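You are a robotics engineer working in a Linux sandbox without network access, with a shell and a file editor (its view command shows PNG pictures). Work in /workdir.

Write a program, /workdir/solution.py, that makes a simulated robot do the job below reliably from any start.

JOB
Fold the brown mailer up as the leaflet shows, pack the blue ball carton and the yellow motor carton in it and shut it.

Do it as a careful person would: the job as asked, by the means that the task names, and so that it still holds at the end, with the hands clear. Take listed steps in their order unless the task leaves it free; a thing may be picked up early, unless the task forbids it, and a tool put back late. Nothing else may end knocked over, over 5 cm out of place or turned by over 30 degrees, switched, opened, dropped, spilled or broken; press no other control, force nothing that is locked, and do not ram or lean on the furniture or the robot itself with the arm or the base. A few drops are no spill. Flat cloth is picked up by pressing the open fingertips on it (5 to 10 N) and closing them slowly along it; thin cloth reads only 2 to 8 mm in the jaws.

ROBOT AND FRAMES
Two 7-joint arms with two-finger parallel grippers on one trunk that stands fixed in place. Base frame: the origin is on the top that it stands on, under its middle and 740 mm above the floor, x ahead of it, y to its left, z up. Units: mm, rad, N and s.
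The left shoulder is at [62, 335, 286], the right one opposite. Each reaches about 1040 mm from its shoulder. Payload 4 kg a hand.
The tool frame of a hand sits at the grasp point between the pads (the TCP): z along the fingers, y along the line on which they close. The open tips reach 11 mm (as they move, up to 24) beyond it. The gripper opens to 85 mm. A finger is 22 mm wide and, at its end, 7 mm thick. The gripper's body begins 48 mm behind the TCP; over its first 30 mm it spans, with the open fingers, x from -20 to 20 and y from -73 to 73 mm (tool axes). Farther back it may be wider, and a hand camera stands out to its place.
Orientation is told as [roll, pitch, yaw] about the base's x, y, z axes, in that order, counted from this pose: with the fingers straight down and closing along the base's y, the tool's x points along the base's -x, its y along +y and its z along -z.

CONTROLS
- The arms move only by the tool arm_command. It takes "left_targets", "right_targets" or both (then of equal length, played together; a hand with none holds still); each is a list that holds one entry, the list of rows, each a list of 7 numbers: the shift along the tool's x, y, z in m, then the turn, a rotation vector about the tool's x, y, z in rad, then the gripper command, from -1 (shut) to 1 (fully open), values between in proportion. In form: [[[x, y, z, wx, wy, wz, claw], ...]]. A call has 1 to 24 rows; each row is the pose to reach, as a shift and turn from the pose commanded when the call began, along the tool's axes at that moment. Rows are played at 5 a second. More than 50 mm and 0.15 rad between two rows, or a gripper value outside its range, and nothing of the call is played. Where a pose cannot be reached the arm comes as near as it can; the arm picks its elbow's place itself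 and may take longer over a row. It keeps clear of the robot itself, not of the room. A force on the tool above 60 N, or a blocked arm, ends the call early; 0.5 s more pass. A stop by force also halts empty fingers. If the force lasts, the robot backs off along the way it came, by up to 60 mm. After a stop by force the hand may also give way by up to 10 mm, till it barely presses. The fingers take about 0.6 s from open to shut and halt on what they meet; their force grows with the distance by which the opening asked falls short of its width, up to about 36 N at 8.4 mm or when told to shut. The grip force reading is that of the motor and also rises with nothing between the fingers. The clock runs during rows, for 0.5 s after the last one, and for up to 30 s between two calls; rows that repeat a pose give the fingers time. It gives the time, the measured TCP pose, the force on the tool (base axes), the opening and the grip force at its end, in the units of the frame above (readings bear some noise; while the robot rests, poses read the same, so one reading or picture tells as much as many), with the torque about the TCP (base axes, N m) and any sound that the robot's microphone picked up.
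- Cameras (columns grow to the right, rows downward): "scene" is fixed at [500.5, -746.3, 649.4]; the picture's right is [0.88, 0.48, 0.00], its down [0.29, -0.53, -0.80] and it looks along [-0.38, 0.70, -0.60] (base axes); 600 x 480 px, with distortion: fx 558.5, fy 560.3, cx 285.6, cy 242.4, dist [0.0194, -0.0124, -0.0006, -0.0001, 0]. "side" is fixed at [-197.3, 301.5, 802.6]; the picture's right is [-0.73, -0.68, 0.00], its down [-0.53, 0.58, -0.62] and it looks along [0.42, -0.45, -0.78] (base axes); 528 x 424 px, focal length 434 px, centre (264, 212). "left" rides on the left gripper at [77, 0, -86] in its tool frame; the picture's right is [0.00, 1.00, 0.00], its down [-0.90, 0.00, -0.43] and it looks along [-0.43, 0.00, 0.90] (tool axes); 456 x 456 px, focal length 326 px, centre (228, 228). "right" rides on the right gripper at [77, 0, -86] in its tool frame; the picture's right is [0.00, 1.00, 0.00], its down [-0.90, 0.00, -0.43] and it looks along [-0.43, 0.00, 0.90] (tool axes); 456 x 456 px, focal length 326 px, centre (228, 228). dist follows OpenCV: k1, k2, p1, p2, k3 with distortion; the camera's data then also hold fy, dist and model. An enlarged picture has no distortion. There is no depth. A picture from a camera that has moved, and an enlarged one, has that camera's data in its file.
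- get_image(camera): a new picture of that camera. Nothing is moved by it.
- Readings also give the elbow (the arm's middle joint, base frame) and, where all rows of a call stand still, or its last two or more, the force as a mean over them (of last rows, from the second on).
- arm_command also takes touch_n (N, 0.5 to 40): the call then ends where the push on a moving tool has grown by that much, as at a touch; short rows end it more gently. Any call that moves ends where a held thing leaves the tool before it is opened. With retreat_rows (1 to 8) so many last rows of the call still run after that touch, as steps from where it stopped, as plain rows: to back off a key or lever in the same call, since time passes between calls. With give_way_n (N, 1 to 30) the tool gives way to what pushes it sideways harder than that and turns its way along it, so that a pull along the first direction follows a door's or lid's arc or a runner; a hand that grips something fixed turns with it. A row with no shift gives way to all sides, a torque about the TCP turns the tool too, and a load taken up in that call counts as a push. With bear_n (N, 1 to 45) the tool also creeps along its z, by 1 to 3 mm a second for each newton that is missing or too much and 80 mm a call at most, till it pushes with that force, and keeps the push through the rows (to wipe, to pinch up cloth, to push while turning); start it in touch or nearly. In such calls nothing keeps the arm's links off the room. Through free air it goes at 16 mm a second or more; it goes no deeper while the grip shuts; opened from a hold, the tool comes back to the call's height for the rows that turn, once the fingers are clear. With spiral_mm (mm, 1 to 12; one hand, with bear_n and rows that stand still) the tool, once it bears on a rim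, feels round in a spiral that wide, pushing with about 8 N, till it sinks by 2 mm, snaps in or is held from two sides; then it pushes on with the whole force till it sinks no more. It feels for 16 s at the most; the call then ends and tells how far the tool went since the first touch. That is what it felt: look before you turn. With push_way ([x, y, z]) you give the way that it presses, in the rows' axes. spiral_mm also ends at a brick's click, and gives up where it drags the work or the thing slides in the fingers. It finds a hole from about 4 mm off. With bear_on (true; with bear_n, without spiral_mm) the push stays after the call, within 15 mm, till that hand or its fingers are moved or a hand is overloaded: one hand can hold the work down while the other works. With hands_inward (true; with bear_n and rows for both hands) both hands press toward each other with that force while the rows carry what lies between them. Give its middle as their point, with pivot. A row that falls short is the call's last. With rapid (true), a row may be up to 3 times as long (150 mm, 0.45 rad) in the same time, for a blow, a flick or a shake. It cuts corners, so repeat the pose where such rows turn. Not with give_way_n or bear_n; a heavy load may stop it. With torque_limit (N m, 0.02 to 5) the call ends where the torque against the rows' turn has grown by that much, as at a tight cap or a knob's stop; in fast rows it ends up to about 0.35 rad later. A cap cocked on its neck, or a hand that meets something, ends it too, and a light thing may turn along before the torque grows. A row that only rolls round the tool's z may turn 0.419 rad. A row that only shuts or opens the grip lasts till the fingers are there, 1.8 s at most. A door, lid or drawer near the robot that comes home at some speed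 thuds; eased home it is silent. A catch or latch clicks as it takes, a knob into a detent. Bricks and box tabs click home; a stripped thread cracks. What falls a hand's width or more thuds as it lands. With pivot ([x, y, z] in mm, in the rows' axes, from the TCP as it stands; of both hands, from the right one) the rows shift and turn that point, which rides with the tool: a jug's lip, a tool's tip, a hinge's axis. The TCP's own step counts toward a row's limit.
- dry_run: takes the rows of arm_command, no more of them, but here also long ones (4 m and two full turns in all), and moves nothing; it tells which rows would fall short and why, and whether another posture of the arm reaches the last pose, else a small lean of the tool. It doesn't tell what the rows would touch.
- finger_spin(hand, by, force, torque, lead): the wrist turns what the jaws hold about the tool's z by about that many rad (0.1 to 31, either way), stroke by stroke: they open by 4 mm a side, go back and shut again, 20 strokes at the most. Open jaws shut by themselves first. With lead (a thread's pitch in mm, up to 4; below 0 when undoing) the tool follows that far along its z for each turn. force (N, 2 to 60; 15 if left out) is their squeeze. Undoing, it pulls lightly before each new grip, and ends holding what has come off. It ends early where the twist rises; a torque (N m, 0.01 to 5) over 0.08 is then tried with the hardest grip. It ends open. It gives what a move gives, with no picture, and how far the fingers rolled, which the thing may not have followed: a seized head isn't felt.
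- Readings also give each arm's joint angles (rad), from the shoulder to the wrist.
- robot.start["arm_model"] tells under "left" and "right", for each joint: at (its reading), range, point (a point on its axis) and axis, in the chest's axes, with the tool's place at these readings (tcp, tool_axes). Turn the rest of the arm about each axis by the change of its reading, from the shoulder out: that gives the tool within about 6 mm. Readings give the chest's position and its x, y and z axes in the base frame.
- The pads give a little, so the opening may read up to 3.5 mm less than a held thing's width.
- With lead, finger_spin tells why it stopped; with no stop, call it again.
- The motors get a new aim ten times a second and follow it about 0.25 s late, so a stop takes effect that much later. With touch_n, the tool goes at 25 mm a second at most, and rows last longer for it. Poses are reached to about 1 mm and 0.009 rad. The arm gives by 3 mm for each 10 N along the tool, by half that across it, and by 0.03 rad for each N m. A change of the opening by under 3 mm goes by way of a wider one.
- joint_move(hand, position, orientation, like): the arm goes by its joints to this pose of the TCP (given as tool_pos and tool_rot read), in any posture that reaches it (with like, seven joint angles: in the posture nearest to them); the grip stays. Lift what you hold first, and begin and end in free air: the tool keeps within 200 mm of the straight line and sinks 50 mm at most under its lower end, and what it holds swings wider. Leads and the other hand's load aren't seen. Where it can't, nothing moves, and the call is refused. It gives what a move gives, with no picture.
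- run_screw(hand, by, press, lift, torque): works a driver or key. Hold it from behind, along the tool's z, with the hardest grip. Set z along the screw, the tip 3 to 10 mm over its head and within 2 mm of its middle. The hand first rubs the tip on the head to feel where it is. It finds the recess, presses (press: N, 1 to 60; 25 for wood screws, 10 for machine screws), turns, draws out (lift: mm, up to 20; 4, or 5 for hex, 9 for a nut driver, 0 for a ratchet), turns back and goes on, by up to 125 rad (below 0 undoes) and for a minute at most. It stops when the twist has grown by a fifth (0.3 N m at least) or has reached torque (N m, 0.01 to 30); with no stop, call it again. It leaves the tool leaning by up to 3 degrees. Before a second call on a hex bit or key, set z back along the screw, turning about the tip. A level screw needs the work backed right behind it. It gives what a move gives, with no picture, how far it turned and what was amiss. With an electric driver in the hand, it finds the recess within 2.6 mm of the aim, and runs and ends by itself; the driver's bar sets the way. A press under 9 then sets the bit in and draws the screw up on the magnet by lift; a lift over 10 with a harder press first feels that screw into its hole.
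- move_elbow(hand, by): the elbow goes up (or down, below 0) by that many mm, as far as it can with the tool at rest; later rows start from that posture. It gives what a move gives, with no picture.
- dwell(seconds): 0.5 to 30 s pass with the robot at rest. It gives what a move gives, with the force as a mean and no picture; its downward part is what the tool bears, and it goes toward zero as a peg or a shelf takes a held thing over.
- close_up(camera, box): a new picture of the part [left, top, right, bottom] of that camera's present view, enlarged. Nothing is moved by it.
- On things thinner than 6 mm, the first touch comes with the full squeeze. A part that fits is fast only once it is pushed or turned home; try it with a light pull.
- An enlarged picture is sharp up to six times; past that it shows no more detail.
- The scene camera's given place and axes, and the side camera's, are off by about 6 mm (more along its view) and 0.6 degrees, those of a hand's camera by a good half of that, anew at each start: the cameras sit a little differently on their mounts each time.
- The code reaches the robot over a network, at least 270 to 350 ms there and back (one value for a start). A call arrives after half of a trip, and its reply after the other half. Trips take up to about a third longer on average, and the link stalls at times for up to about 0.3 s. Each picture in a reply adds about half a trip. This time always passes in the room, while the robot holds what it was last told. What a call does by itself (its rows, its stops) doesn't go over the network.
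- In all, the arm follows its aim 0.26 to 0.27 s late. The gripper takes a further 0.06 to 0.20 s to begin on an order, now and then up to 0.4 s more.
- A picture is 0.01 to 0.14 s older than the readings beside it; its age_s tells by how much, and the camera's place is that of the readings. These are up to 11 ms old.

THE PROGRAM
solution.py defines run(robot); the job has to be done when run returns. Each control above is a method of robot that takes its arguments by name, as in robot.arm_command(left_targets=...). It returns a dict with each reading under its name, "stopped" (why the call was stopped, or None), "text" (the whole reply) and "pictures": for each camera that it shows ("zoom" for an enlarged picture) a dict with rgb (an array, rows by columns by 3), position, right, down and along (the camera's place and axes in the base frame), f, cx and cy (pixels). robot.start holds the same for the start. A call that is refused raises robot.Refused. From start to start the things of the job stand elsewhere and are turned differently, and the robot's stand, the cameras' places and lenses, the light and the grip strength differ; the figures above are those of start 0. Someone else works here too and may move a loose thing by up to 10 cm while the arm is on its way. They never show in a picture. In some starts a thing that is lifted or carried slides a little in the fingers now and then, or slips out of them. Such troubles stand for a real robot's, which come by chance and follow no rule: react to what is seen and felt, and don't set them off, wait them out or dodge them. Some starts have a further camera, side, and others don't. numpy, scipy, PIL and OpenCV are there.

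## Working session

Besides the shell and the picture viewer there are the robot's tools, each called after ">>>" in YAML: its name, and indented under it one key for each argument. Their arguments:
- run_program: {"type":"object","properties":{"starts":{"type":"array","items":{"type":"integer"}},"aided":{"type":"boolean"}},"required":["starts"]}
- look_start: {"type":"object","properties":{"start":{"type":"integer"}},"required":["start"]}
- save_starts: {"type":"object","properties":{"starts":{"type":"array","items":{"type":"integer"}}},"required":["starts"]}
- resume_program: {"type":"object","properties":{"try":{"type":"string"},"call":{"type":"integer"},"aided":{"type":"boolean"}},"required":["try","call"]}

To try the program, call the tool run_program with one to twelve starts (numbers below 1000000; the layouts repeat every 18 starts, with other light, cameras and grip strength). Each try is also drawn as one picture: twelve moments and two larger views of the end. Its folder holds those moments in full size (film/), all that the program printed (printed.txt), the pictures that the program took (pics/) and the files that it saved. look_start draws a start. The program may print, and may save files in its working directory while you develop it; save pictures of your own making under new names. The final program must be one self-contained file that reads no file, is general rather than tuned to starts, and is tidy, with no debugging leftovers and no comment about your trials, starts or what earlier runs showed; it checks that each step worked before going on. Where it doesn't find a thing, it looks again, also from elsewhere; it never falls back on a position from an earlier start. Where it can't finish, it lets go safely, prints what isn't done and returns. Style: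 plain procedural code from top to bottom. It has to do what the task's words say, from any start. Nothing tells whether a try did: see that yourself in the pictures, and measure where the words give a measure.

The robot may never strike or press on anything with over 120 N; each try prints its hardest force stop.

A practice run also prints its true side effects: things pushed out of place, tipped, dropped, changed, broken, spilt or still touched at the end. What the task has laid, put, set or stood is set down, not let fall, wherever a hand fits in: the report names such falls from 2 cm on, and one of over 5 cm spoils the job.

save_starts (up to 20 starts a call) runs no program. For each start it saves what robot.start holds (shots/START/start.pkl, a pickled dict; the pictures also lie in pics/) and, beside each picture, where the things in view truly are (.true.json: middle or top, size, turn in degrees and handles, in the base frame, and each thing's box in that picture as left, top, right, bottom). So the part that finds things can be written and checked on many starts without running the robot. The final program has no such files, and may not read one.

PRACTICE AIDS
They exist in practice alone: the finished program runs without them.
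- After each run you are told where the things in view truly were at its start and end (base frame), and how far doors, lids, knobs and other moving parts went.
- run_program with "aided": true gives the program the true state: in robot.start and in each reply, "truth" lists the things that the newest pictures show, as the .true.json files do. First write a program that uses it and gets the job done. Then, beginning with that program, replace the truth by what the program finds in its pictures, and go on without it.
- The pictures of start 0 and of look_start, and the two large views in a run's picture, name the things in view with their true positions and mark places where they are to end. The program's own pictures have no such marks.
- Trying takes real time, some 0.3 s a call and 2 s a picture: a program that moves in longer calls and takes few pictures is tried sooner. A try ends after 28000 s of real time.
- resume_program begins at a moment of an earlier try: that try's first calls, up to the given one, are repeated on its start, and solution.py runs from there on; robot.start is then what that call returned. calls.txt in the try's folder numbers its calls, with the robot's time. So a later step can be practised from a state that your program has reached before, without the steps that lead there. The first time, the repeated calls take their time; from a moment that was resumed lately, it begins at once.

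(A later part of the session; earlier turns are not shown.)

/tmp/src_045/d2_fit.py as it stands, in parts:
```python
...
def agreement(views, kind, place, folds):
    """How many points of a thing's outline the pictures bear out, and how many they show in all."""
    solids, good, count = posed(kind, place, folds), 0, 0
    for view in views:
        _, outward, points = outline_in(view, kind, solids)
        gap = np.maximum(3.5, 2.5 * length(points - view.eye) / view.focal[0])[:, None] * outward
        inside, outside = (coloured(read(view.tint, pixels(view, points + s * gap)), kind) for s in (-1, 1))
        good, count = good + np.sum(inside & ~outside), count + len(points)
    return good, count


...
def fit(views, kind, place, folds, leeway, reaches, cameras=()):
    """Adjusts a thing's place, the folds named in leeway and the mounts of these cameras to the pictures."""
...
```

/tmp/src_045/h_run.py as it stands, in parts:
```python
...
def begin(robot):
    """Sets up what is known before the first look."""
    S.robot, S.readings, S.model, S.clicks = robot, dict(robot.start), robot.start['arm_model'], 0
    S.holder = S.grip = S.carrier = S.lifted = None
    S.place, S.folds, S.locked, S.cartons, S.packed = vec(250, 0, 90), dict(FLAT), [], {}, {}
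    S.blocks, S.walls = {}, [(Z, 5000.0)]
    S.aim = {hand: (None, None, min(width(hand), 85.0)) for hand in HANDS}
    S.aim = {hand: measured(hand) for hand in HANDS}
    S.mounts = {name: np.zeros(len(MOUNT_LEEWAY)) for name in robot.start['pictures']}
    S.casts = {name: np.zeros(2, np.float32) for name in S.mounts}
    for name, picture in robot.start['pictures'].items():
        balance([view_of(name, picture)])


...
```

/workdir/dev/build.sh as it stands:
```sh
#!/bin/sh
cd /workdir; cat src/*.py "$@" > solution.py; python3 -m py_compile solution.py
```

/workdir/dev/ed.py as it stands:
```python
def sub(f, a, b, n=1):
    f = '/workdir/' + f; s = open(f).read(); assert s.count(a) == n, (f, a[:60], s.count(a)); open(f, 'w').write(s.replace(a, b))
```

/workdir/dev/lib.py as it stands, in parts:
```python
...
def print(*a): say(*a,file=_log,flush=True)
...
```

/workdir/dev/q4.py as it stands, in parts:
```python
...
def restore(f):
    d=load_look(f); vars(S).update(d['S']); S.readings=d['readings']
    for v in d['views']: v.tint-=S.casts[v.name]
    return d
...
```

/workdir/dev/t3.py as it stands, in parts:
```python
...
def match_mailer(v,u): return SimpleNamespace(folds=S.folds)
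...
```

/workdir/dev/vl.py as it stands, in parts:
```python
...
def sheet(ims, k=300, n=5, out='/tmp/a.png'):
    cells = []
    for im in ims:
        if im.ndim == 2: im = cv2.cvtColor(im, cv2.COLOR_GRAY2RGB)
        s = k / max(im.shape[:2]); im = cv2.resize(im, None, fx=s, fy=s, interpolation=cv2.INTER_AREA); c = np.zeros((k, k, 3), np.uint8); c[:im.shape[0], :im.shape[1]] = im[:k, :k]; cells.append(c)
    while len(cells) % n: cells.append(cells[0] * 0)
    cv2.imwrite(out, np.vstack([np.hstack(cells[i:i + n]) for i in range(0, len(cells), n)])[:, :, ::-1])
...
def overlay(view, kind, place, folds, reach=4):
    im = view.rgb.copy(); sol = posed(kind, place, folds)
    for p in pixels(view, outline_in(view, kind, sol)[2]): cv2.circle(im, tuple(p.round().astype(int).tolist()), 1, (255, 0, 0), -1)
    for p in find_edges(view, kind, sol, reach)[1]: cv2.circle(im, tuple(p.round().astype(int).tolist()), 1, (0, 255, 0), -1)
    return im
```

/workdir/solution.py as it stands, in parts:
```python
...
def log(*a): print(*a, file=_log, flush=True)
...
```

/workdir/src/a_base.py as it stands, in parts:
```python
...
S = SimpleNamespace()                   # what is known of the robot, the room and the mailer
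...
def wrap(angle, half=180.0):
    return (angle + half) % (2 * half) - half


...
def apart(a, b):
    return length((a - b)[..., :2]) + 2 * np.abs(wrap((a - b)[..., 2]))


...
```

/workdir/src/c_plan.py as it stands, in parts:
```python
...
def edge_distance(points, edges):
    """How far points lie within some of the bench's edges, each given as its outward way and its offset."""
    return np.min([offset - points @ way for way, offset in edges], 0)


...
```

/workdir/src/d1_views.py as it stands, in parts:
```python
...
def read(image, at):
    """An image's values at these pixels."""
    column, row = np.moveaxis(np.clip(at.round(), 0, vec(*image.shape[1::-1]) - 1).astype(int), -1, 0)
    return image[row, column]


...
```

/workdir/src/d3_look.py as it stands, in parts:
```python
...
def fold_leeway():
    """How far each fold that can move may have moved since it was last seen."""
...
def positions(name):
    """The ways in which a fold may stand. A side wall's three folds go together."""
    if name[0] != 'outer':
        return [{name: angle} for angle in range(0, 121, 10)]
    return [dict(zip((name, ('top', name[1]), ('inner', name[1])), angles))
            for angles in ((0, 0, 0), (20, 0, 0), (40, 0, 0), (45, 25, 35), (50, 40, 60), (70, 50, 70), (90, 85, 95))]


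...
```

```bash
cd /workdir; cat dev/vl.py; cat > /tmp/q47.py <<'E'
import sys
exec(open('/workdir/dev/q4.py').read())
d=restore(sys.argv[1]); print(S.place,d['true_place'], {k:round(v) for k,v in S.folds.items() if abs(v)>3})
views=d['views']
found = fit(views, 'mailer', S.place, S.folds, fold_leeway(), (10, 6, 4)); print(found.good,found.count)
for name in d['unsure']:
    if name[1:]==(-1,) and name[0]!='wing':
        print(name, [(list(c.values())[0],)+tuple(map(int,agreement(views,'mailer',found.place,{**found.folds,**c}))) for c in positions(name)])
tf={**found.folds,**d['true_folds']}
print('true',agreement(views,'mailer',found.place,tf))
r=match_mailer(views,d['unsure']); print({k:round(v) for k,v in r.folds.items() if abs(v)>3})
sheet([overlay(v,'mailer',found.place,found.folds) for v in d['views']],k=500,n=3)
E
python3 /tmp/q47.py runs/053_start1023/look029.pkl
```

```text
import pickle, cv2, numpy as np, glob, os, sys, time
from types import SimpleNamespace
sys.path.insert(0, '/workdir/dev')
np.set_printoptions(suppress=True, precision=1, linewidth=200)
def tinted(v):
    v.tint = tint_of(v.rgb); return v
def load_look(f):
    d = pickle.load(open(f, 'rb')); d['views'] = [tinted(SimpleNamespace(**{**v, 'rgb': cv2.imdecode(v['rgb'], 1)})) for v in d['views']]; return d
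def sheet(ims, k=300, n=5, out='/tmp/a.png'):
    cells = []
    for im in ims:
        if im.ndim == 2: im = cv2.cvtColor(im, cv2.COLOR_GRAY2RGB)
        s = k / max(im.shape[:2]); im = cv2.resize(im, None, fx=s, fy=s, interpolation=cv2.INTER_AREA); c = np.zeros((k, k, 3), np.uint8); c[:im.shape[0], :im.shape[1]] = im[:k, :k]; cells.append(c)
    while len(cells) % n: cells.append(cells[0] * 0)
    cv2.imwrite(out, np.vstack([np.hstack(cells[i:i + n]) for i in range(0, len(cells), n)])[:, :, ::-1])
exec(''.join(open(f).read() for f in sorted(glob.glob('/workdir/src/*.py'))))
def fresh():
    S.mounts = {n: np.zeros(8) for n in ('left', 'right', 'scene', 'side')}; S.casts = {n: np.zeros(2, np.float32) for n in S.mounts}; S.folds = {}; S.holder = None; S.locked = []
def from_start(n):
    import util
    st = util.load(n); fresh(); S.readings = st; S.aim = {h: (0, 0, 85.) for h in HANDS}; S.aim = {h: measured(h) for h in HANDS}
    views = [view_of(k, p) for k, p in st['pictures'].items()]
    for v in views: balance([v])
    return views, util.truth(n)
def tplace(t): return vec(*t['centre'][:2], t['yaw'])
def overlay(view, kind, place, folds, reach=4):
    im = view.rgb.copy(); sol = posed(kind, place, folds)
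    for p in pixels(view, outline_in(view, kind, sol)[2]): cv2.circle(im, tuple(p.round().astype(int).tolist()), 1, (255, 0, 0), -1)
    for p in find_edges(view, kind, sol, reach)[1]: cv2.circle(im, tuple(p.round().astype(int).tolist()), 1, (0, 255, 0), -1)
    return im
[ 312.6  340.3 -101.2] [ 311.  340. -101.] {'front': 90, 'back': 86, ('front ear', 1): 90, ('back ear', 1): 90, ('outer', 1): 89, ('top', 1): 85, ('inner', 1): 95, ('front ear', -1): 62, ('back ear', -1): 62}
120 154
('front ear', -1) [(0, 120, 154), (10, 120, 154), (20, 120, 154), (30, 120, 154), (40, 120, 154), (50, 120, 154), (60, 120, 154), (70, 120, 154), (80, 120, 154), (90, 120, 154), (100, 120, 154), (110, 120, 154), (120, 120, 154)]
('back ear', -1) [(0, 106, 145), (10, 107, 144), (20, 108, 144), (30, 111, 145), (40, 117, 148), (50, 118, 151), (60, 120, 154), (70, 129, 160), (80, 132, 161), (90, 132, 161), (100, 126, 155), (110, 126, 155), (120, 126, 155)]
('outer', -1) [(0, 120, 154), (20, 114, 152), (40, 111, 151), (45, 102, 135), (50, 101, 131), (70, 105, 136), (90, 110, 134)]
true (np.int64(134), 163)
{'front': 90, 'back': 85, ('front ear', 1): 90, ('back ear', 1): 90, ('outer', 1): 89, ('top', 1): 85, ('inner', 1): 95, ('front ear', -1): 62, ('back ear', -1): 62, ('outer', -1): 91, ('top', -1): 85, ('inner', -1): 95}
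```

View /tmp/a.png

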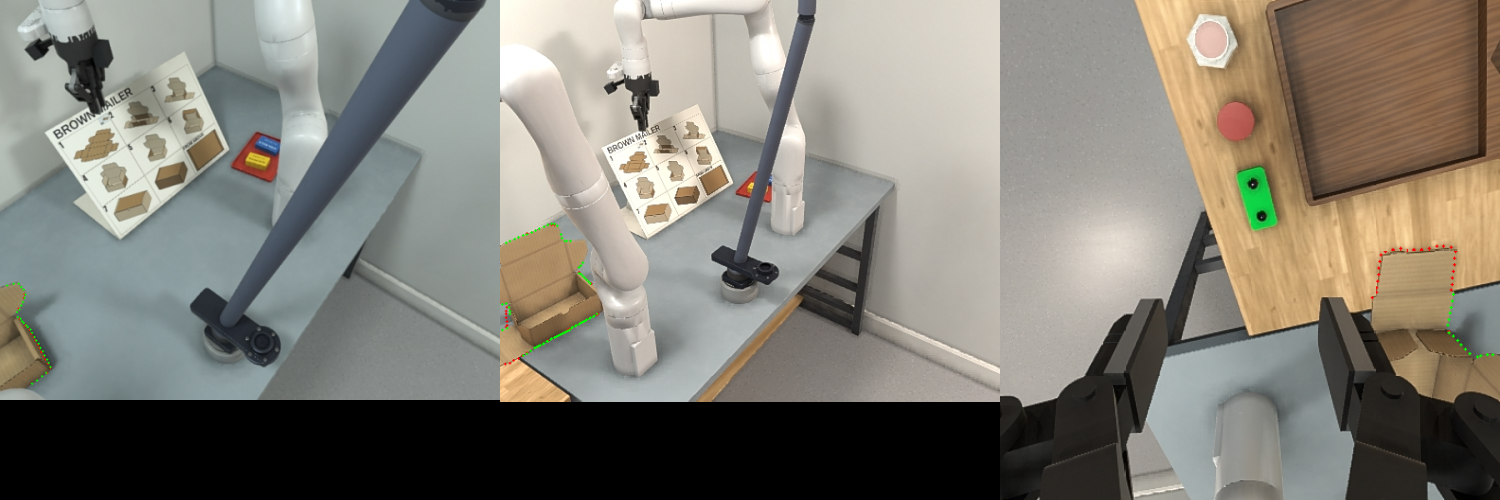

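```bash
cd /workdir; nproc; ls runs | tail -30; cat src/d1_views.py; grep -n "def edge_distance" -A6 src/c_plan.py
```

```text
2
044_start83
044_start85
044_start86
044_start87
045_start1009
045_start1012
045_start1014
045_start1015
045_start1016
045_start1017
045_start1019
045_start1020
045_start1021
045_start1023
045_start1024
045_start1025
046_start1015
046_start1016
046_start1020
046_start1023
047_start1020
048_start1020
049_start1020
050_start1023
051_start1023
052_start1023
053_start1015
053_start1016
053_start1019
053_start1023


# ---------------------------------------------------------------- cameras

EYE = vec(77, 0, -86)                   # a hand's camera in the tool frame
EYE_AXES = np.column_stack([V, vec(-0.902, 0, -0.431), vec(-0.431, 0, 0.902)])
BURNT = 248                             # a brighter colour in a picture may have been cut off
MOUNT_LEEWAY = vec(5, 5, 5, 0.5, 0.5, 0.5, 2, 2)
FIXTURES = np.array([(-from_pole(z * Z), 0, z, 26) for z in range(110, 800, 30)] + [(-145, 0, 840, 65), (0, 0, 35, 55)]
                    + [(x, 0, 100, 42) for x in (-80, -40, 0, 45)]
                    + [(60, 330 * s, z, 58) for s in (1, -1) for z in range(20, 340, 40)], float)


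def arm_balls(hand):
    """Middles and radii of balls that cover an arm, and of those that cover its fingers."""
    p, R, _ = measured(hand)
    chain = np.column_stack([arm_now(hand), LINK_RADII + 4])
    chain = np.vstack([2 * chain[0] - chain[1], chain])
    fingers = [[*(p + R @ vec(0, s * (width(hand) / 2 + out), back)), radius] for s in (1, -1)
               for back, out, radius in ((10, 4, 14), (-8, 7, 16), (-26, 12, 20), (-48, 8, 26))]
    return np.vstack([np.linspace(chain[i], chain[i + 1], 4)[:3] for i in range(8)] + [chain[8:10]]), np.array(fingers)


def tint_of(rgb):
    """The logarithms of red over green and of green over blue, which shade leaves unchanged.

    Where a colour is burnt out, its share is guessed from what is left of the others."""
    rgb = cv2.GaussianBlur(rgb.astype(np.float32), (0, 0), 0.7)
    (red, green), burnt = np.moveaxis(-np.diff(np.log(rgb + 4)), -1, 0), rgb > BURNT
    green = np.where(burnt[..., 2], np.minimum(green, 0.6 * red), green)
    green = np.where(burnt[..., 1], np.maximum(green, np.minimum(2 * green, 0.36)), green)
    red = np.where(burnt[..., 0], np.maximum(red, np.minimum(0.55 * green, 0.2)), red)
    return np.dstack([red, green])


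def view_of(name, picture):
    """A picture with its camera's data and the balls that hide things from it."""
    balls = [FIXTURES]
    for hand in HANDS:
        arm, fingers = arm_balls(hand)
        balls += [arm[:16] if hand == name else arm, fingers]
    return SimpleNamespace(
        name=name, rgb=picture['rgb'], tint=tint_of(picture['rgb']) - S.casts[name],
        eye=np.array(picture['position'], float),
        R=np.column_stack([picture['right'], picture['down'], picture['along']]),
        focal=vec(picture['f'], picture.get('fy', picture['f'])), centre=vec(picture['cx'], picture['cy']),
        dist=np.array(picture.get('dist', np.zeros(5)), float), balls=np.vstack(balls))


def balance(views):
    """Takes one camera's colour cast out of its pictures, so that their coolest greys have no tint."""
    tints = np.vstack([cv2.blur(view.tint, (7, 7))[(view.rgb.min(-1) > 45) & (view.rgb.max(-1) < BURNT)][::9]
                       for view in views])
    cast = np.median(tints[np.argsort(tints.sum(-1))[len(tints) // 10:len(tints) // 3]], 0)
    S.casts[views[0].name] += cast
    for view in views:
        view.tint -= cast


def take_view(name):
    return view_of(name, call('get_image', camera=name)['pictures'][name])


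def pixels(view, points, mount=None):
    """Where points appear in a picture. A mount holds the errors of a camera's seat and of its arm's readings."""
    shift, turn, offset = np.split(S.mounts[view.name] if mount is None else mount, (3, 6))
    ahead = (points + vec(*offset, 0) - view.eye) @ (view.R @ rot(turn, length(turn))) + shift
    xy = ahead[..., :2] / np.maximum(ahead[..., 2:], 1)
    r2, (k1, k2, p1, p2, k3) = np.minimum(dot(xy, xy), 1.5)[..., None], view.dist
    xy = xy * (1 + r2 * (k1 + r2 * (k2 + r2 * k3)) + 2 * (xy @ vec(p2, p1))[..., None]) + r2 * vec(p2, p1)
    return xy * view.focal + view.centre - 0.5


def framed(view, at):
    return ((at > 1) & (at < vec(*view.rgb.shape[1::-1]) - 2)).all(-1)


def hidden(eye, points, balls):
    """Which points lie behind one of the balls."""
    to_balls = balls[:, :3] - eye
    nearest = unit(points - eye) @ to_balls.T
    along = np.clip(nearest, 0, length(points - eye)[..., None])
    return (dot(to_balls, to_balls) - 2 * along * nearest + along ** 2 < balls[:, 3] ** 2).any(-1)


def seen(view, points):
    return framed(view, pixels(view, points)) & ~hidden(view.eye, points, view.balls)


def read(image, at):
    """An image's values at these pixels."""
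    column, row = np.moveaxis(np.clip(at.round(), 0, vec(*image.shape[1::-1]) - 1).astype(int), -1, 0)
    return image[row, column]


def coloured(tint, kind):
    """Which tints are those of the mailer, of a carton or of the tray."""
    red, green = tint[..., 0], tint[..., 1]
    if kind == 'mailer':
        return (red > 0.08) & (red < 0.38) & (green > 0.15) & (green < 0.55) & (red + green > 0.3)
    if kind == 'blue':
        return (red < 0.15) & (green < -0.14) & (red + green < -0.16)
    if kind == 'yellow':
        return (red > 0) & (green > np.minimum(np.maximum(0.65, 2 * red), 0.1 + 3.3 * red)) & (green > 0.25)
    return (red > 0.5) & (green < 0.4)


def strength(tint, kind):
    """A measure that falls steadily from the colour of a thing to the colours round it."""
    red, green = tint[..., 0], tint[..., 1]
    if kind == 'mailer':
        return np.clip(red + green, -0.1, 0.65)
    return np.clip(-red - green, -0.6, 0.9) if kind == 'blue' else np.clip(green - red / 2, -0.2, 0.9)


def share_seen(hand, pose, points):
    """The share of these points that a hand's camera would see from a pose."""
    eye = pose[0] + pose[1] @ EYE
    x, y, z = ((points - eye) @ pose[1] @ EYE_AXES).T
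    in_picture = (np.abs(x) < 0.66 * z) & (y > -0.66 * z) & (y < 0.3 * z)
    return np.mean(in_picture & ~hidden(eye, points, np.vstack([FIXTURES, *arm_balls(OTHER[hand])])))


def gap_to_other(hand, balls):
    """The least gap between an arm along each of several paths and the other arm, as it stands and as it will rise."""
    other = OTHER[hand]
    risen = ease_of(other, [[above(measured(other))]], swivels=(0,))[2][0, 0]
    return arms_gap(balls, np.array([arm_now(other), risen]))


def go_and_see(points, earlier):
    """Takes a free hand to where it sees these points anew after the earlier views. Returns its picture in a list."""
    options, target = [], points.mean(0) * vec(1, 1, 0)
    eyes = [view.eye for view in earlier if view.name in HANDS]
    for hand in (hand for hand in HANDS if hand != S.holder):
        poses = []
        for distance, turn, top in product((60, 160, 260), range(0, 360, 20), (1, -1)):
            way = heading(turn)
            R = lean(np.degrees(np.arctan2(distance, 400)) - 14 * top, way, top * way)
            poses.append((target + way * distance + Z * 400 - R @ EYE, R, S.aim[hand][2]))
        margin, swivel, balls = ease_of(hand, [[pose] for pose in poses])
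        for i in np.flatnonzero((margin > 15) & (gap_to_other(hand, balls) > 55)):
            p, R, _ = poses[i]
            novelty = min([length(p + R @ EYE - eye) for eye in eyes] + [250]) / 250
            way = length(p - S.aim[hand][0]) / 2000 + (3 - np.trace(R.T @ S.aim[hand][1])) / 30
            options.append((share_seen(hand, poses[i], points) * novelty - way, hand, poses[i], swivel[i]))
    for _, hand, pose, swivel in sorted(options, key=lambda option: -option[0])[:3]:
        try:
            rise(hand)
            swing_to(hand, pose, swivel)
            return [take_view(hand)]
        except Failed:
            continue
    return []


def pan(hand):
    """Pictures all round from one spot near the flat blank, taken as the upright hand rolls."""
    middle = spots(weight_centre()[None], S.place)[0]
    points = middle + grid(range(-400, 401, 40), range(-400, 401, 40), [380])
    points = points[(length((points - shoulder(hand))[:, :2]) > 300) & (length(points[:, :2]) > 180)]
    paths = [[(p, lean(0, U, heading(bearing(p - shoulder(hand)) + turn)), 85.0) for turn in range(-150, 151, 60)]
             for p in points]
    margin, swivel, balls = ease_of(hand, paths, swivels=(0, -20))
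    margin = np.minimum(margin, gap_to_other(hand, balls) - 30)
    best = np.argmax(np.minimum(margin, 15) - length((points - middle)[:, :2]) / 100)
    path = min(paths[best], paths[best][::-1], key=lambda path: -np.trace(path[0][1].T @ S.aim[hand][1]))
    rise(hand)
    swing_to(hand, path[0], swivel[best])
    views = []
    for pose in path:
        glide(hand, [pose, pose, pose], turn=0.14)
        views.append(take_view(hand))
    balance(views)
    return views
88:def edge_distance(points, edges):
89-    """How far points lie within some of the bench's edges, each given as its outward way and its offset."""
90-    return np.min([offset - points @ way for way, offset in edges], 0)
91-
92-
93-def post_distance(points, x, y, radius, height):
94-    return np.maximum(np.hypot(points[..., 0] - x, points[..., 1] - y) - radius, points[..., 2] - height)
```

```bash
cd /workdir; cp -r src /tmp/src_053; python3 - <<'E'
import sys; sys.path.insert(0,'dev')
from ed import sub
sub('src/d2_fit.py','''    """How many points of a thing's outline the pictures bear out, and how many they show in all."""
''','''    """How many points of a thing's outline the pictures bear out, and how many they show in all.

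    Those that are seen against wood beyond the bench, which has the card's colour, do not count."""
''')
sub('src/d2_fit.py','''        good, count = good + np.sum(inside & ~outside), count + len(points)
''','''        behind = points + (points - view.eye) * points[:, 2:] / np.maximum(view.eye[2] - points[:, 2:], 1)
        unclear = inside & outside & (edge_distance(behind, S.edges) < 0)
        good, count = good + np.sum(inside & ~outside), count + np.sum(~unclear)
''')
sub('src/h_run.py','''    S.blocks, S.walls = {}, [(Z, 5000.0)]
''','''    S.blocks, S.edges, S.walls = {}, [(Z, 5000.0)], [(Z, 5000.0)]
''')
E
cat > /tmp/q48.py <<'E'
import sys
exec(open('/workdir/dev/q4.py').read())
new=agreement
def old(views, kind, place, folds):
    e=S.edges; S.edges=[(Z,5000.)]
    try: return new(views,kind,place,folds)
    finally: S.edges=e
files=sorted(f for r in ('04[3-6]','053') for f in glob.glob(f'runs/{r}_start*/look*.pkl'))[int(sys.argv[1])::2]
def sh(k): return k if isinstance(k,str) else '+-'[k[1]<0]+''.join(w[0] for w in k[0].split())
n=0
for f in files:
    try: d=restore(f)
    except Exception as e: continue
    if 'unsure' not in d or d['true_place'] is None: continue
    n+=1
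    a,b=old(d['views'],'mailer',S.place,S.folds),new(d['views'],'mailer',S.place,S.folds)
    if a[1]-b[1]<4 and not d['unsure']: continue
    if a[1]-b[1]<1: continue
    out=[]
    for agreement in (old,new):
        r=match_mailer(d['views'],d['unsure']); e=wrap(r.place-d['true_place']); tf=d['true_folds']
        out.append((round(float(apart(e,0*e)),1),round(float(r.share),2),{sh(k):(round(r.folds[k]),round(tf[k])) for k in d['unsure'] if k in tf and abs(r.folds[k]-tf[k])>15}))
    flag='!!' if abs(out[0][0]-out[1][0])>1 or out[0][2].keys()!=out[1][2].keys() else '  '
    print(flag,f[5:],out,flush=True)
print('looks',n)
E
export OMP_NUM_THREADS=1 OPENBLAS_NUM_THREADS=1; (timeout 560 python3 /tmp/q48.py 0 > /tmp/o0.txt 2>&1 &  timeout 560 python3 /tmp/q48.py 1 > /tmp/o1.txt 2>&1; wait); cat /tmp/o0.txt /tmp/o1.txt | wc -l; grep -h -e '!!' -e looks -e Error /tmp/o0.txt /tmp/o1.txt | cut -c1-220
```

```text
230
!! 053_start1023/look030.pkl [(1.1, 0.71, {'-fe': (62, 81), '-be': (62, 84), '-o': (89, 0)}), (1.1, 0.94, {'-fe': (62, 81), '-be': (62, 84)})]
looks 380
!! 053_start1023/look029.pkl [(1.8, 0.78, {'-fe': (62, 81), '-be': (62, 84), '-o': (91, 0)}), (2.3, 0.92, {'-fe': (62, 81), '-be': (62, 84)})]
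!! 053_start1023/look031.pkl [(1.4, 0.76, {'-fe': (62, 81), '-o': (93, 0)}), (1.4, 0.98, {'-fe': (62, 81)})]
looks 373
```

```bash
cd /workdir; cat /tmp/o0.txt /tmp/o1.txt | python3 -c "
import sys,ast,numpy as np
A=[ast.literal_eval(l[l.index('['):]) for l in sys.stdin if '.pkl' in l]
a=np.array([(o[0][0],o[1][0],o[0][1],o[1][1]) for o in A]); print(len(a),np.quantile(a,[0,.05,.5,.95,1],axis=0).round(2))
print([o for o in A if o[1][2]][:10])
"; cat src/c_plan.py
```

```text
228 [[0.2  0.2  0.59 0.79]
 [0.7  0.7  0.77 0.9 ]
 [1.6  1.6  0.94 0.96]
 [3.3  3.3  0.97 0.98]
 [4.5  4.5  0.98 0.98]]
[[(1.1, 0.71, {'-fe': (62, 81), '-be': (62, 84), '-o': (89, 0)}), (1.1, 0.94, {'-fe': (62, 81), '-be': (62, 84)})], [(1.8, 0.78, {'-fe': (62, 81), '-be': (62, 84), '-o': (91, 0)}), (2.3, 0.92, {'-fe': (62, 81), '-be': (62, 84)})], [(1.4, 0.76, {'-fe': (62, 81), '-o': (93, 0)}), (1.4, 0.98, {'-fe': (62, 81)})]]

# ---------------------------------------------------------------- choosing where and how to work

def shoulder(hand):
    return vec(60, 330 * SIDE[hand], 286)


def posture(hand, p, R, swivel):
    """Joint angles (rad), elbow and wrist for arrays of poses; swivel swings the elbow outward."""
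    g, along = SIDE[hand], R[..., 2]
    wrist = p - HAND_LENGTH * along
    span = length(wrist - shoulder(hand))[..., None]
    line = (wrist - shoulder(hand)) / span
    top = unit(Z - line * line[..., 2:])
    part = np.clip((UPPER_ARM ** 2 - FOREARM ** 2 + span ** 2) / (2 * span), -420, 420)
    out = top * cos(swivel) + g * np.cross(top, line) * sin(swivel)
    elbow = shoulder(hand) + line * part + out * np.sqrt(UPPER_ARM ** 2 - part ** 2)
    upper, fore = unit(elbow - shoulder(hand)), unit(wrist - elbow)
    forward = np.where(dot(upper[..., :2], line[..., :2]) < 0, -1, 1)
    q1 = np.arctan2(upper[..., 1] * forward, upper[..., 0] * forward)
    level, hinge = heading(np.degrees(q1) + 90), unit(np.cross(upper, fore))
    q3 = np.arctan2(-dot(hinge, np.cross(level, upper)), dot(hinge, level))
    below = np.cross(hinge, fore)
    bend = np.where(dot(along, below) < 0, -1, 1)
    q5 = np.arctan2(dot(along, hinge) * bend, dot(along, below) * bend)
    carried = below - (dot(below, along) / (1.0001 + dot(fore, along)))[..., None] * (fore + along)
    twist = np.arctan2(-dot(R[..., 0], np.cross(along, carried)), -dot(R[..., 0], carried))
    joints = [-g * q1, forward * np.arccos(upper[..., 2]), g * q3, np.arccos(np.clip(dot(upper, fore), -1, 1)),
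              g * q5, bend * np.arccos(np.clip(dot(along, fore), -1, 1)), g * (twist - q5)]
    return np.stack(joints, -1), elbow, wrist


LINK_RADII = vec(60, 65, 55, 55, 55, 50, 50, 45, 35, 20)


def arm_points(hand, p, R, elbow, wrist):
    """Middles of the balls, with LINK_RADII, that stand for an arm from its upper part to its fingertips."""
    along = R[..., 2]
    return np.stack([(shoulder(hand) + elbow) / 2, elbow, (2 * elbow + wrist) / 3, (elbow + 2 * wrist) / 3, wrist,
                     p - 230 * along, p - 150 * along, p - 75 * along, p - 100 * along + 70 * R[..., 0],
                     p + 5 * along], -2)


def arm_now(hand):
    p, R, _ = measured(hand)
    return arm_points(hand, p, R, np.array(S.readings[hand + '_elbow'], float), p - HAND_LENGTH * R[..., 2])


def arm_at(hand, joints):
    """For an array of joint angles (rad): the tool's places and axes, the arm's balls and how the joints move them."""
    model, R, t = S.model[hand], np.eye(3), np.tile(S.readings['chest position'], (len(joints), 1))
    points, spins = [], []
    for angle, at, point, axis in zip(joints.T, model['at'], model['point'], model['axis']):
        points.append(R @ point + t)
        R = R @ Rotation.from_rotvec(np.outer(angle - at, axis)).as_matrix()
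        spins.append(R @ axis)
        t = points[-1] - R @ point
    p, R = R @ model['tcp'] + t, R @ np.transpose(model['tool_axes'])
    slopes = np.dstack([np.cross(spins, p - points) / 1000, spins]).swapaxes(0, 1)
    return p, R, arm_points(hand, p, R, points[3], points[5]), slopes


def follow(hand, joints, p, R):
    """Joint angles and balls along several paths of rows. The elbow drifts so that the joints move the least."""
    history = []
    at, now, balls, slopes = arm_at(hand, joints)
    for goal, turned in zip(p.swapaxes(0, 1), R.swapaxes(0, 1)):
        for parts in range(int(max(length(goal - at).max() / 40, np.abs(turned - now).max() / 0.1)) + 1, 0, -1):
            miss = np.hstack([(goal - at) / 1000, Rotation.from_matrix(turned @ now.swapaxes(1, 2)).as_rotvec()])
            change = np.linalg.solve(slopes @ slopes.swapaxes(1, 2) + 1e-4 * np.eye(7), slopes @ miss[..., None])
            joints = joints + change[..., 0] / parts
            at, now, balls, slopes = arm_at(hand, joints)
        history.append((joints, balls))
    return [np.stack(part, 1) for part in zip(*history)]


def make_block(points, height):
    """An upright block of this height round these points: its sides' outward ways and offsets, and its height."""
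    corners = cv2.approxPolyDP(cv2.convexHull(points[:, :2].astype(np.float32)), 8, True)[:, 0]
    ways = heading(np.r_[bearing(np.roll(corners, -1, 0) - corners) - 90, 0, 90, 180, 270])
    return ways, (points @ ways.T).max(0), height


def block_distance(points, ways, offsets, height):
    return np.maximum((points @ ways.T - offsets).max(-1), points[..., 2] - height)


def edge_distance(points, edges):
    """How far points lie within some of the bench's edges, each given as its outward way and its offset."""
    return np.min([offset - points @ way for way, offset in edges], 0)


def post_distance(points, x, y, radius, height):
    return np.maximum(np.hypot(points[..., 0] - x, points[..., 1] - y) - radius, points[..., 2] - height)


def from_pole(points):
    """How far points lie ahead of the axis of the robot's mast, which leans back."""
    return points[..., 0] + np.interp(points[..., 2], (110, 720), (5, 155))


def mast_distance(points):
    """How far points lie from the robot's mast and its foot."""
    x, y, z = np.moveaxis(points, -1, 0)
    plate = np.sqrt((x - np.clip(x, -80, 45)) ** 2 + y ** 2 + (z - 105) ** 2) - 40
    pole = np.hypot(from_pole(points), y) - np.interp(z, (720, 790), (22, 60))
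    return np.minimum(np.minimum(plate, pole), post_distance(points, 0, 0, 55, 80))


def arm_room(hand, points):
    """The least gap between an arm and the room, the robot's feet and the mast, round which it may not reach."""
    gaps = [mast_distance(points) - vec(5, 25, 30, 25, 15, 10, 5, 5, 5, 5),
            post_distance(points, 60, -330 * SIDE[hand], 70, 360),
            edge_distance(points, S.walls) - vec(-200, 75, 45, 20, 10, 10, 10, 10, 10, 10)]
    gaps += [block_distance(points, *block) for block in S.blocks.values()]
    own = post_distance(points[..., 5:, :], 60, 330 * SIDE[hand], 60, 350) - LINK_RADII[5:]
    behind = np.unwrap(np.arctan2(points[..., 1] * SIDE[hand], from_pole(points))).max(-1) > 3.3
    return np.minimum((np.min(gaps, 0) - LINK_RADII).min(-1), own.min(-1)) - 100 * behind


def arms_gap(a, b, count=10):
    """The least gap between the first count balls of two arms; a and b are arrays of (..., poses, balls, 3)."""
    a, b = a[..., :, None, :count, None, :], b[..., None, :, None, :count, :]
    return (length(a - b) - LINK_RADII[:count, None] - LINK_RADII[:count]).min((-1, -2, -3, -4))


def detours(hand, goal):
    """The stops on the three clearest ways by the joints to a posture. The straight way has none."""
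    start, (low, high) = vec(*S.readings[hand + '_joint angles']), np.transpose(S.model[hand]['range'])
    scatter = np.random.default_rng(0).normal(size=(300, 7)) * np.linspace(0, 0.8, 300)[:, None]
    stops = np.clip((start + goal) / 2 + scatter, low + 0.03, high - 0.03)
    stops[:, 1] = np.clip(stops[:, 1], -1.2, 1.2)
    paths = np.vstack([np.linspace(start, stops, 8, endpoint=False), np.linspace(stops, goal, 9)])
    p, R, balls = (part.reshape(17, 300, *part.shape[1:]) for part in arm_at(hand, paths.reshape(-1, 7))[:3])
    mailer = spots(mailer_points(S.folds), S.place)
    rooms = np.array([arm_room(hand, balls), arms_gap(balls[:, :, None], arm_now(OTHER[hand])[None]) - 15,
                      (block_distance(balls, *make_block(mailer, mailer[:, 2].max())) - LINK_RADII).min(-1),
                      p[..., 2] - p[[0, -1], 0, 2].min() + 60])
    toll = 1 + np.sum((np.maximum(0, 15 - rooms) / 7) ** 2, 0)
    cost = ((toll[1:] + toll[:-1]) / 2 * np.abs(np.diff(paths, axis=0)).max(-1)).sum(0) + 0.7 * scatter.any(-1)
    return [[(p[8, k], R[8, k], stops[k])] if k else [] for k in np.argsort(cost)[:3]]


def ease(hand, p, R, swivels=(0, -20, 20), drift=False):
    """How far (about in mm) an arm stays from its limits along each of several paths, given as (paths, poses, ...).

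    Returns that margin, the swivel that gives it and the arm's balls."""
    best = None
    for swivel in swivels:
        q, elbow, wrist = posture(hand, p, R, swivel)
        span, points = length(wrist - shoulder(hand)), arm_points(hand, p, R, elbow, wrist)
        if drift:
            q, points = follow(hand, q[:, 0], p, R)
        twist = np.unwrap(q[..., 4] + q[..., 6], axis=-1)
        roll = np.abs(twist - q[..., 4] * np.minimum(1, np.abs(q[..., 5]) / 0.5))
        margin = np.min([span - 252, 730 - span, (2.02 - np.abs(q[..., 5])) * 250, (2.95 - roll) * 100,
                         (3.0 - np.abs(q[..., 0])) * 100, arm_room(hand, points)], 0).min(-1)
        margin = np.minimum(margin, 45) - 0.2 * abs(swivel)
        if best is None:
            best = margin, np.full(margin.shape, float(swivel)), points
        better = margin > best[0]
        best = (np.where(better, margin, best[0]), np.where(better, swivel, best[1]),
                np.where(better[:, None, None, None], points, best[2]))
    return best


def ease_at(hand, poses, places, **options):
    """The same for a path in the mailer's frame at each of several places."""
    origin, M = frames(places)
    p, R = np.array([pose[0] for pose in poses]), np.array([pose[1] for pose in poses])
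    return ease(hand, origin[:, None] + p @ M.transpose(0, 2, 1), M[:, None] @ R, **options)


def ease_of(hand, paths, **options):
    """The same for several paths of one length in the base frame."""
    return ease(hand, np.array([[pose[0] for pose in path] for path in paths]),
                np.array([[pose[1] for pose in path] for path in paths]), **options)


def points_room(points, places):
    """The least gap round these points of the mailer at these places. What lies flat slides under the robot's feet."""
    if len(places) > 2000:
        return np.concatenate([points_room(points, part) for part in np.array_split(places, 2)])
    every = spots(points, places)
    gaps = [(edge_distance(every, S.walls) - 10).min(-1)]
    gaps += [(block_distance(every, *block) - 5).min(-1) for block in S.blocks.values()]
    standing = every[:, points[:, 2] > 6]
    if standing.size:
        gaps += [post_distance(standing, 60, 330 * s, 55, 300).min(-1) for s in (1, -1)]
        gaps += [mast_distance(standing).min(-1)]
    return np.min(gaps, 0)


def swept(*changes):
    """The points that the mailer passes through as its folds change in these ways."""
    now = mailer_points(S.folds)
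    points = np.vstack([mailer_points({**S.folds, **change}) for change in changes])
    return points[length(points[:, None] - now).min(1) > 3]


def support(points, places):
    """How far these points of the mailer lie within the bench."""
    return edge_distance(spots(np.array(points, float), places), S.edges).min(-1)


def weight_centre():
    """The centre of the mailer's weight in its own frame, folded as it is now."""
    centres, areas = [], []
    for name, (R, t) in panel_frames(S.folds).items():
        outline = np.array(PANELS[name][3], np.float32)
        centres.append(R @ vec(*outline.mean(0), 0) + t)
        areas.append(cv2.contourArea(outline))
    return np.average(centres, 0, areas)


def footing(places):
    """The margin with which the mailer, folded as it is now, stands on the bench and clear of all else."""
    margin = support([weight_centre(), np.zeros(3)], places) - 15
    near = margin > -60
    if near.any():
        margin[near] = np.minimum(margin[near], points_room(mailer_points(S.folds), places[near]))
    return margin


def spread(count, most):
    """At most so many of the numbers below count, evenly spread."""
    return np.unique(np.linspace(0, count - 1, most).round().astype(int))


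def sample(path):
    """A few poses that stand for a path and for the way down to it."""
    return [above(path[0])] + [path[i] for i in spread(len(path), 5)]


def way_of(side=0, on_bench=((0, 0, 0),), moving=np.zeros((1, 3)), workers=HANDS, **parts):
    """A way to do a step: for each of its parts, the paths to pick from. The holder does those named hold.

    The points on_bench need the bench under them, and the moving ones need room."""
    return SimpleNamespace(side=side, on_bench=on_bench, moving=moving, workers=workers, parts=parts)


def worth(margin):
    """What a margin is worth in effort: nothing more beyond 35 mm, and much less as it gets tight."""
    return np.minimum(margin, 35) - np.maximum(0, 15 - margin) ** 2 / 4


def choose(ways, places, effort):
    """Picks the way to do a step together with the hands and the place for it, given the effort of getting there."""
    plans = []
    for way, worker in ((way, worker) for way in ways for worker in way.workers):
        hands = {name: OTHER[worker] if name.startswith('hold') else worker for name in way.parts}
        room = points_room(way.moving, places)
        margin = np.min([support(way.on_bench, places) + 15, room + 5, 3 * room + 5], 0).clip(None, 45)
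        for place in S.shunned:
            margin[apart(places, place) < 70] -= 45
        for name, paths in way.parts.items():
            live = margin >= min(-10, margin.max())
            margin[live] = np.minimum(margin[live], np.max(
                [screen(hands[name], sample(path), places[live]) for path in paths.values()], 0))
        best = np.argsort(effort - worth(margin))[:40]
        plans.append(detailed(way, hands, places[best], margin[best], effort[best]))
    return max(plans, key=lambda plan: plan.score)


def detailed(way, hands, places, margin, effort):
    """Picks the path and the elbow's swivel for each part of a way at each of a few places, and then the place."""
    keys, swivels, arms, each = {}, {}, {}, np.arange(len(places))
    for name in sorted(way.parts, key=lambda name: name.startswith('hold')):
        options = way.parts[name]
        room, swivel, balls = map(np.array, zip(*(ease_at(hands[name], [above(path[0])] + path, places, drift=True)
                                                  for path in options.values())))
        balls = balls[:, :, spread(balls.shape[2], 11)]
        for other in (arms[part][:, 1:] for part in arms if hands[part] != hands[name]):
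            room = np.min([room, arms_gap(balls[:, :, 1:], other, 7) + 15, arms_gap(balls[:, :, 1:], other, 5) - 15], 0)
        held = np.array([[(hands[name], key) == (S.holder, S.grip)] for key in options])
        best = np.argmax(np.minimum(room, 30) + 10 * held + room / 1000, 0)
        keys[name], swivels[name], arms[name] = [list(options)[i] for i in best], swivel[best, each], balls[best, each]
        margin = np.minimum(margin, room[best, each])
    k = np.argmax(worth(margin) - effort)
    key, swivel, balls = ({name: picked[name][k] for name in way.parts} for picked in (keys, swivels, arms))
    return SimpleNamespace(side=way.side, place=places[k], margin=margin[k], score=worth(margin[k]) - effort[k],
                           hand=hands, key=key, swivel=swivel, balls=balls,
                           path={name: way.parts[name][key[name]] for name in key})


def screen(hand, poses, places, **options):
    """The margin of a path at many places, worked out in full only where the wrist is within reach."""
    span = length(spots(np.array([p - HAND_LENGTH * R[:, 2] for p, R, _ in poses]), places) - shoulder(hand))
    margin = np.minimum(span - 252, 730 - span).min(-1)
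    near = margin > -10
    if near.any():
        margin[near] = ease_at(hand, poses, places[near], **options)[0]
    return margin


def explore(start, spacing, room, grips, held):
    """Charts the cheapest ways to take a thing from start to the places of a lattice, changing grips where needed.

    room tells the thing's own margin at places, and grips holds a few poses for each pair of a hand and a grip.
    The chart has a layer of nodes for each of these pairs, after one for the thing that nobody holds."""
    step = vec(spacing, spacing, spacing / 2)
    cells = grid(*(np.arange((low - at) // spacing, (high - at) // spacing + 1)
                   for at, low, high in zip(start, (-200, -780), (680, 780))), np.arange(360 / step[2]))
    margin = room(start + cells * step)
    free = margin > min(-5, room(start[None])[0] - 3)
    cells, margin = cells[free], margin[free]
    places, count, first = start + cells * step, len(cells), np.argmin(length(cells))
    pairs = cKDTree(cells + vec(100, 100, 0), boxsize=(200, 200, 360 / step[2])).query_pairs(1.8, output_type='ndarray')
    span = length(wrap(places[pairs[:, 0]] - places[pairs[:, 1]]) * vec(1, 1, 1.6)) / 50
    links, layers = [], [None, *grips]
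    for layer, (hand, key) in enumerate(grips, 1):
        gap = screen(hand, grips[hand, key], places, swivels=(0,))
        if (hand, key) == held:
            gap[first] = max(gap[first], 10)
        toll = 1 + (np.maximum(0, 22 - np.minimum(gap, margin)) / 9) ** 2 + 5 * np.maximum(0, -5 - gap)
        usable = gap > -16
        twist = posture(hand, *placed(grips[hand, key][-1], places)[:2], 0.0)[0][:, 4::2].sum(-1)
        linked, nodes = usable[pairs].all(-1) & (np.ptp(twist[pairs], axis=-1) < 2), np.flatnonzero(usable)
        links += [np.column_stack([pairs[linked] + layer * count, span[linked] * toll[pairs[linked]].mean(-1)]),
                  np.column_stack([nodes, nodes + layer * count, 4 + toll[nodes]])]
    a, b, price = np.vstack(links).T
    graph = coo_matrix((price, (a.astype(int), b.astype(int))), shape=(count * len(layers),) * 2)
    cost, before = dijkstra(graph, False, first + count * (layers.index(held) if held in layers else 0), True)
    return SimpleNamespace(places=places, layers=layers, cost=cost.reshape(-1, count), before=before)


def legs_to(chart, goal, wish):
    """The charted way to the place nearest to goal, as pairs of a grip and its places.

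    It ends in the wished grip if that costs little more."""
    count, k = len(chart.places), np.argmin(apart(chart.places, goal))
    layer = chart.layers.index(wish) if wish in chart.layers else 0
    nodes, legs = [k + count * layer * (chart.cost[layer, k] < chart.cost[0, k] + 5)], []
    while chart.before[nodes[-1]] >= 0:
        nodes.append(chart.before[nodes[-1]])
    for layer, part in groupby(nodes[::-1], lambda node: node // count):
        places = chart.places[np.array(list(part)) % count]
        places[:, 2] = np.unwrap(places[:, 2], period=360)
        places[1:-1] = (places[:-2] + 2 * places[1:-1] + places[2:]) / 4
        if len(places) > 1:
            legs.append((chart.layers[layer], places))
    return legs


def park(hand, avoid):
    """Takes an idle hand to where it is clear of the other arm's balls in avoid."""
    if S.aim[hand][0][2] > CLEAR - 30 and arms_gap(arm_now(hand)[None], avoid) > 90:
        return
    poses = []
    for turn in range(-30, 91, 15):
        way = heading(SIDE[hand] * turn)
        for radius, height, tilt in ((300, 340, 0), (420, 340, 0), (480, 480, 35), (480, 800, 80)):
            p = shoulder(hand) * vec(1, 1, 0) + way * radius + Z * height
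            poses.append((p, lean(tilt, -way, way + Z), S.aim[hand][2]))
    margin, swivel, balls = ease_of(hand, [[pose] for pose in poses])
    way = np.array([length(pose[0] - S.aim[hand][0]) for pose in poses])
    i = np.argmax(worth(margin) + np.minimum(arms_gap(balls, avoid), 100) - way / 40)
    travel(hand, poses[i], swivel[i])


def stand_clear():
    """Takes both hands away from the mailer."""
    column = spots(np.linspace(400 * Z, 100 * Z, len(LINK_RADII)), S.place)
    for hand in HANDS:
        park(hand, np.array([column, arm_now(OTHER[hand])]))
```

```bash
cd /workdir; sh dev/build.sh; python3 -m pyflakes solution.py 2>&1 | head; awk 'length>120' solution.py | wc -l; python3 - <<'E'
import ast,re,collections
src=open('/workdir/solution.py').read(); t=ast.parse(src)
names=[n.name for n in t.body if isinstance(n,(ast.FunctionDef,ast.ClassDef))]+[x.id for n in t.body if isinstance(n,ast.Assign) for tg in n.targets for x in ast.walk(tg) if isinstance(x,ast.Name)]
print([n for n in names if len(re.findall(r'\b'+n+r'\b',src))<2], [n for n,c in collections.Counter(names).items() if c>1])
print([w for w in ('open(','truth','pickle','log(','start0','trial') if w in src])
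E
grep -n "log(" solution.py; rm -rf /tmp/src_054; cp -r src /tmp/src_054; md5sum solution.py; df -h /workdir | tail -1
```

```text
python3.13: No module named pyflakes
0
['run'] []
['log(']
731:    (red, green), burnt = np.moveaxis(-np.diff(np.log(rgb + 4)), -1, 0), rgb > BURNT
5ddf3cb29578e8310e9ec5184333d573  solution.py
/dev/vda        252G  9.1G   73G  12% /
```

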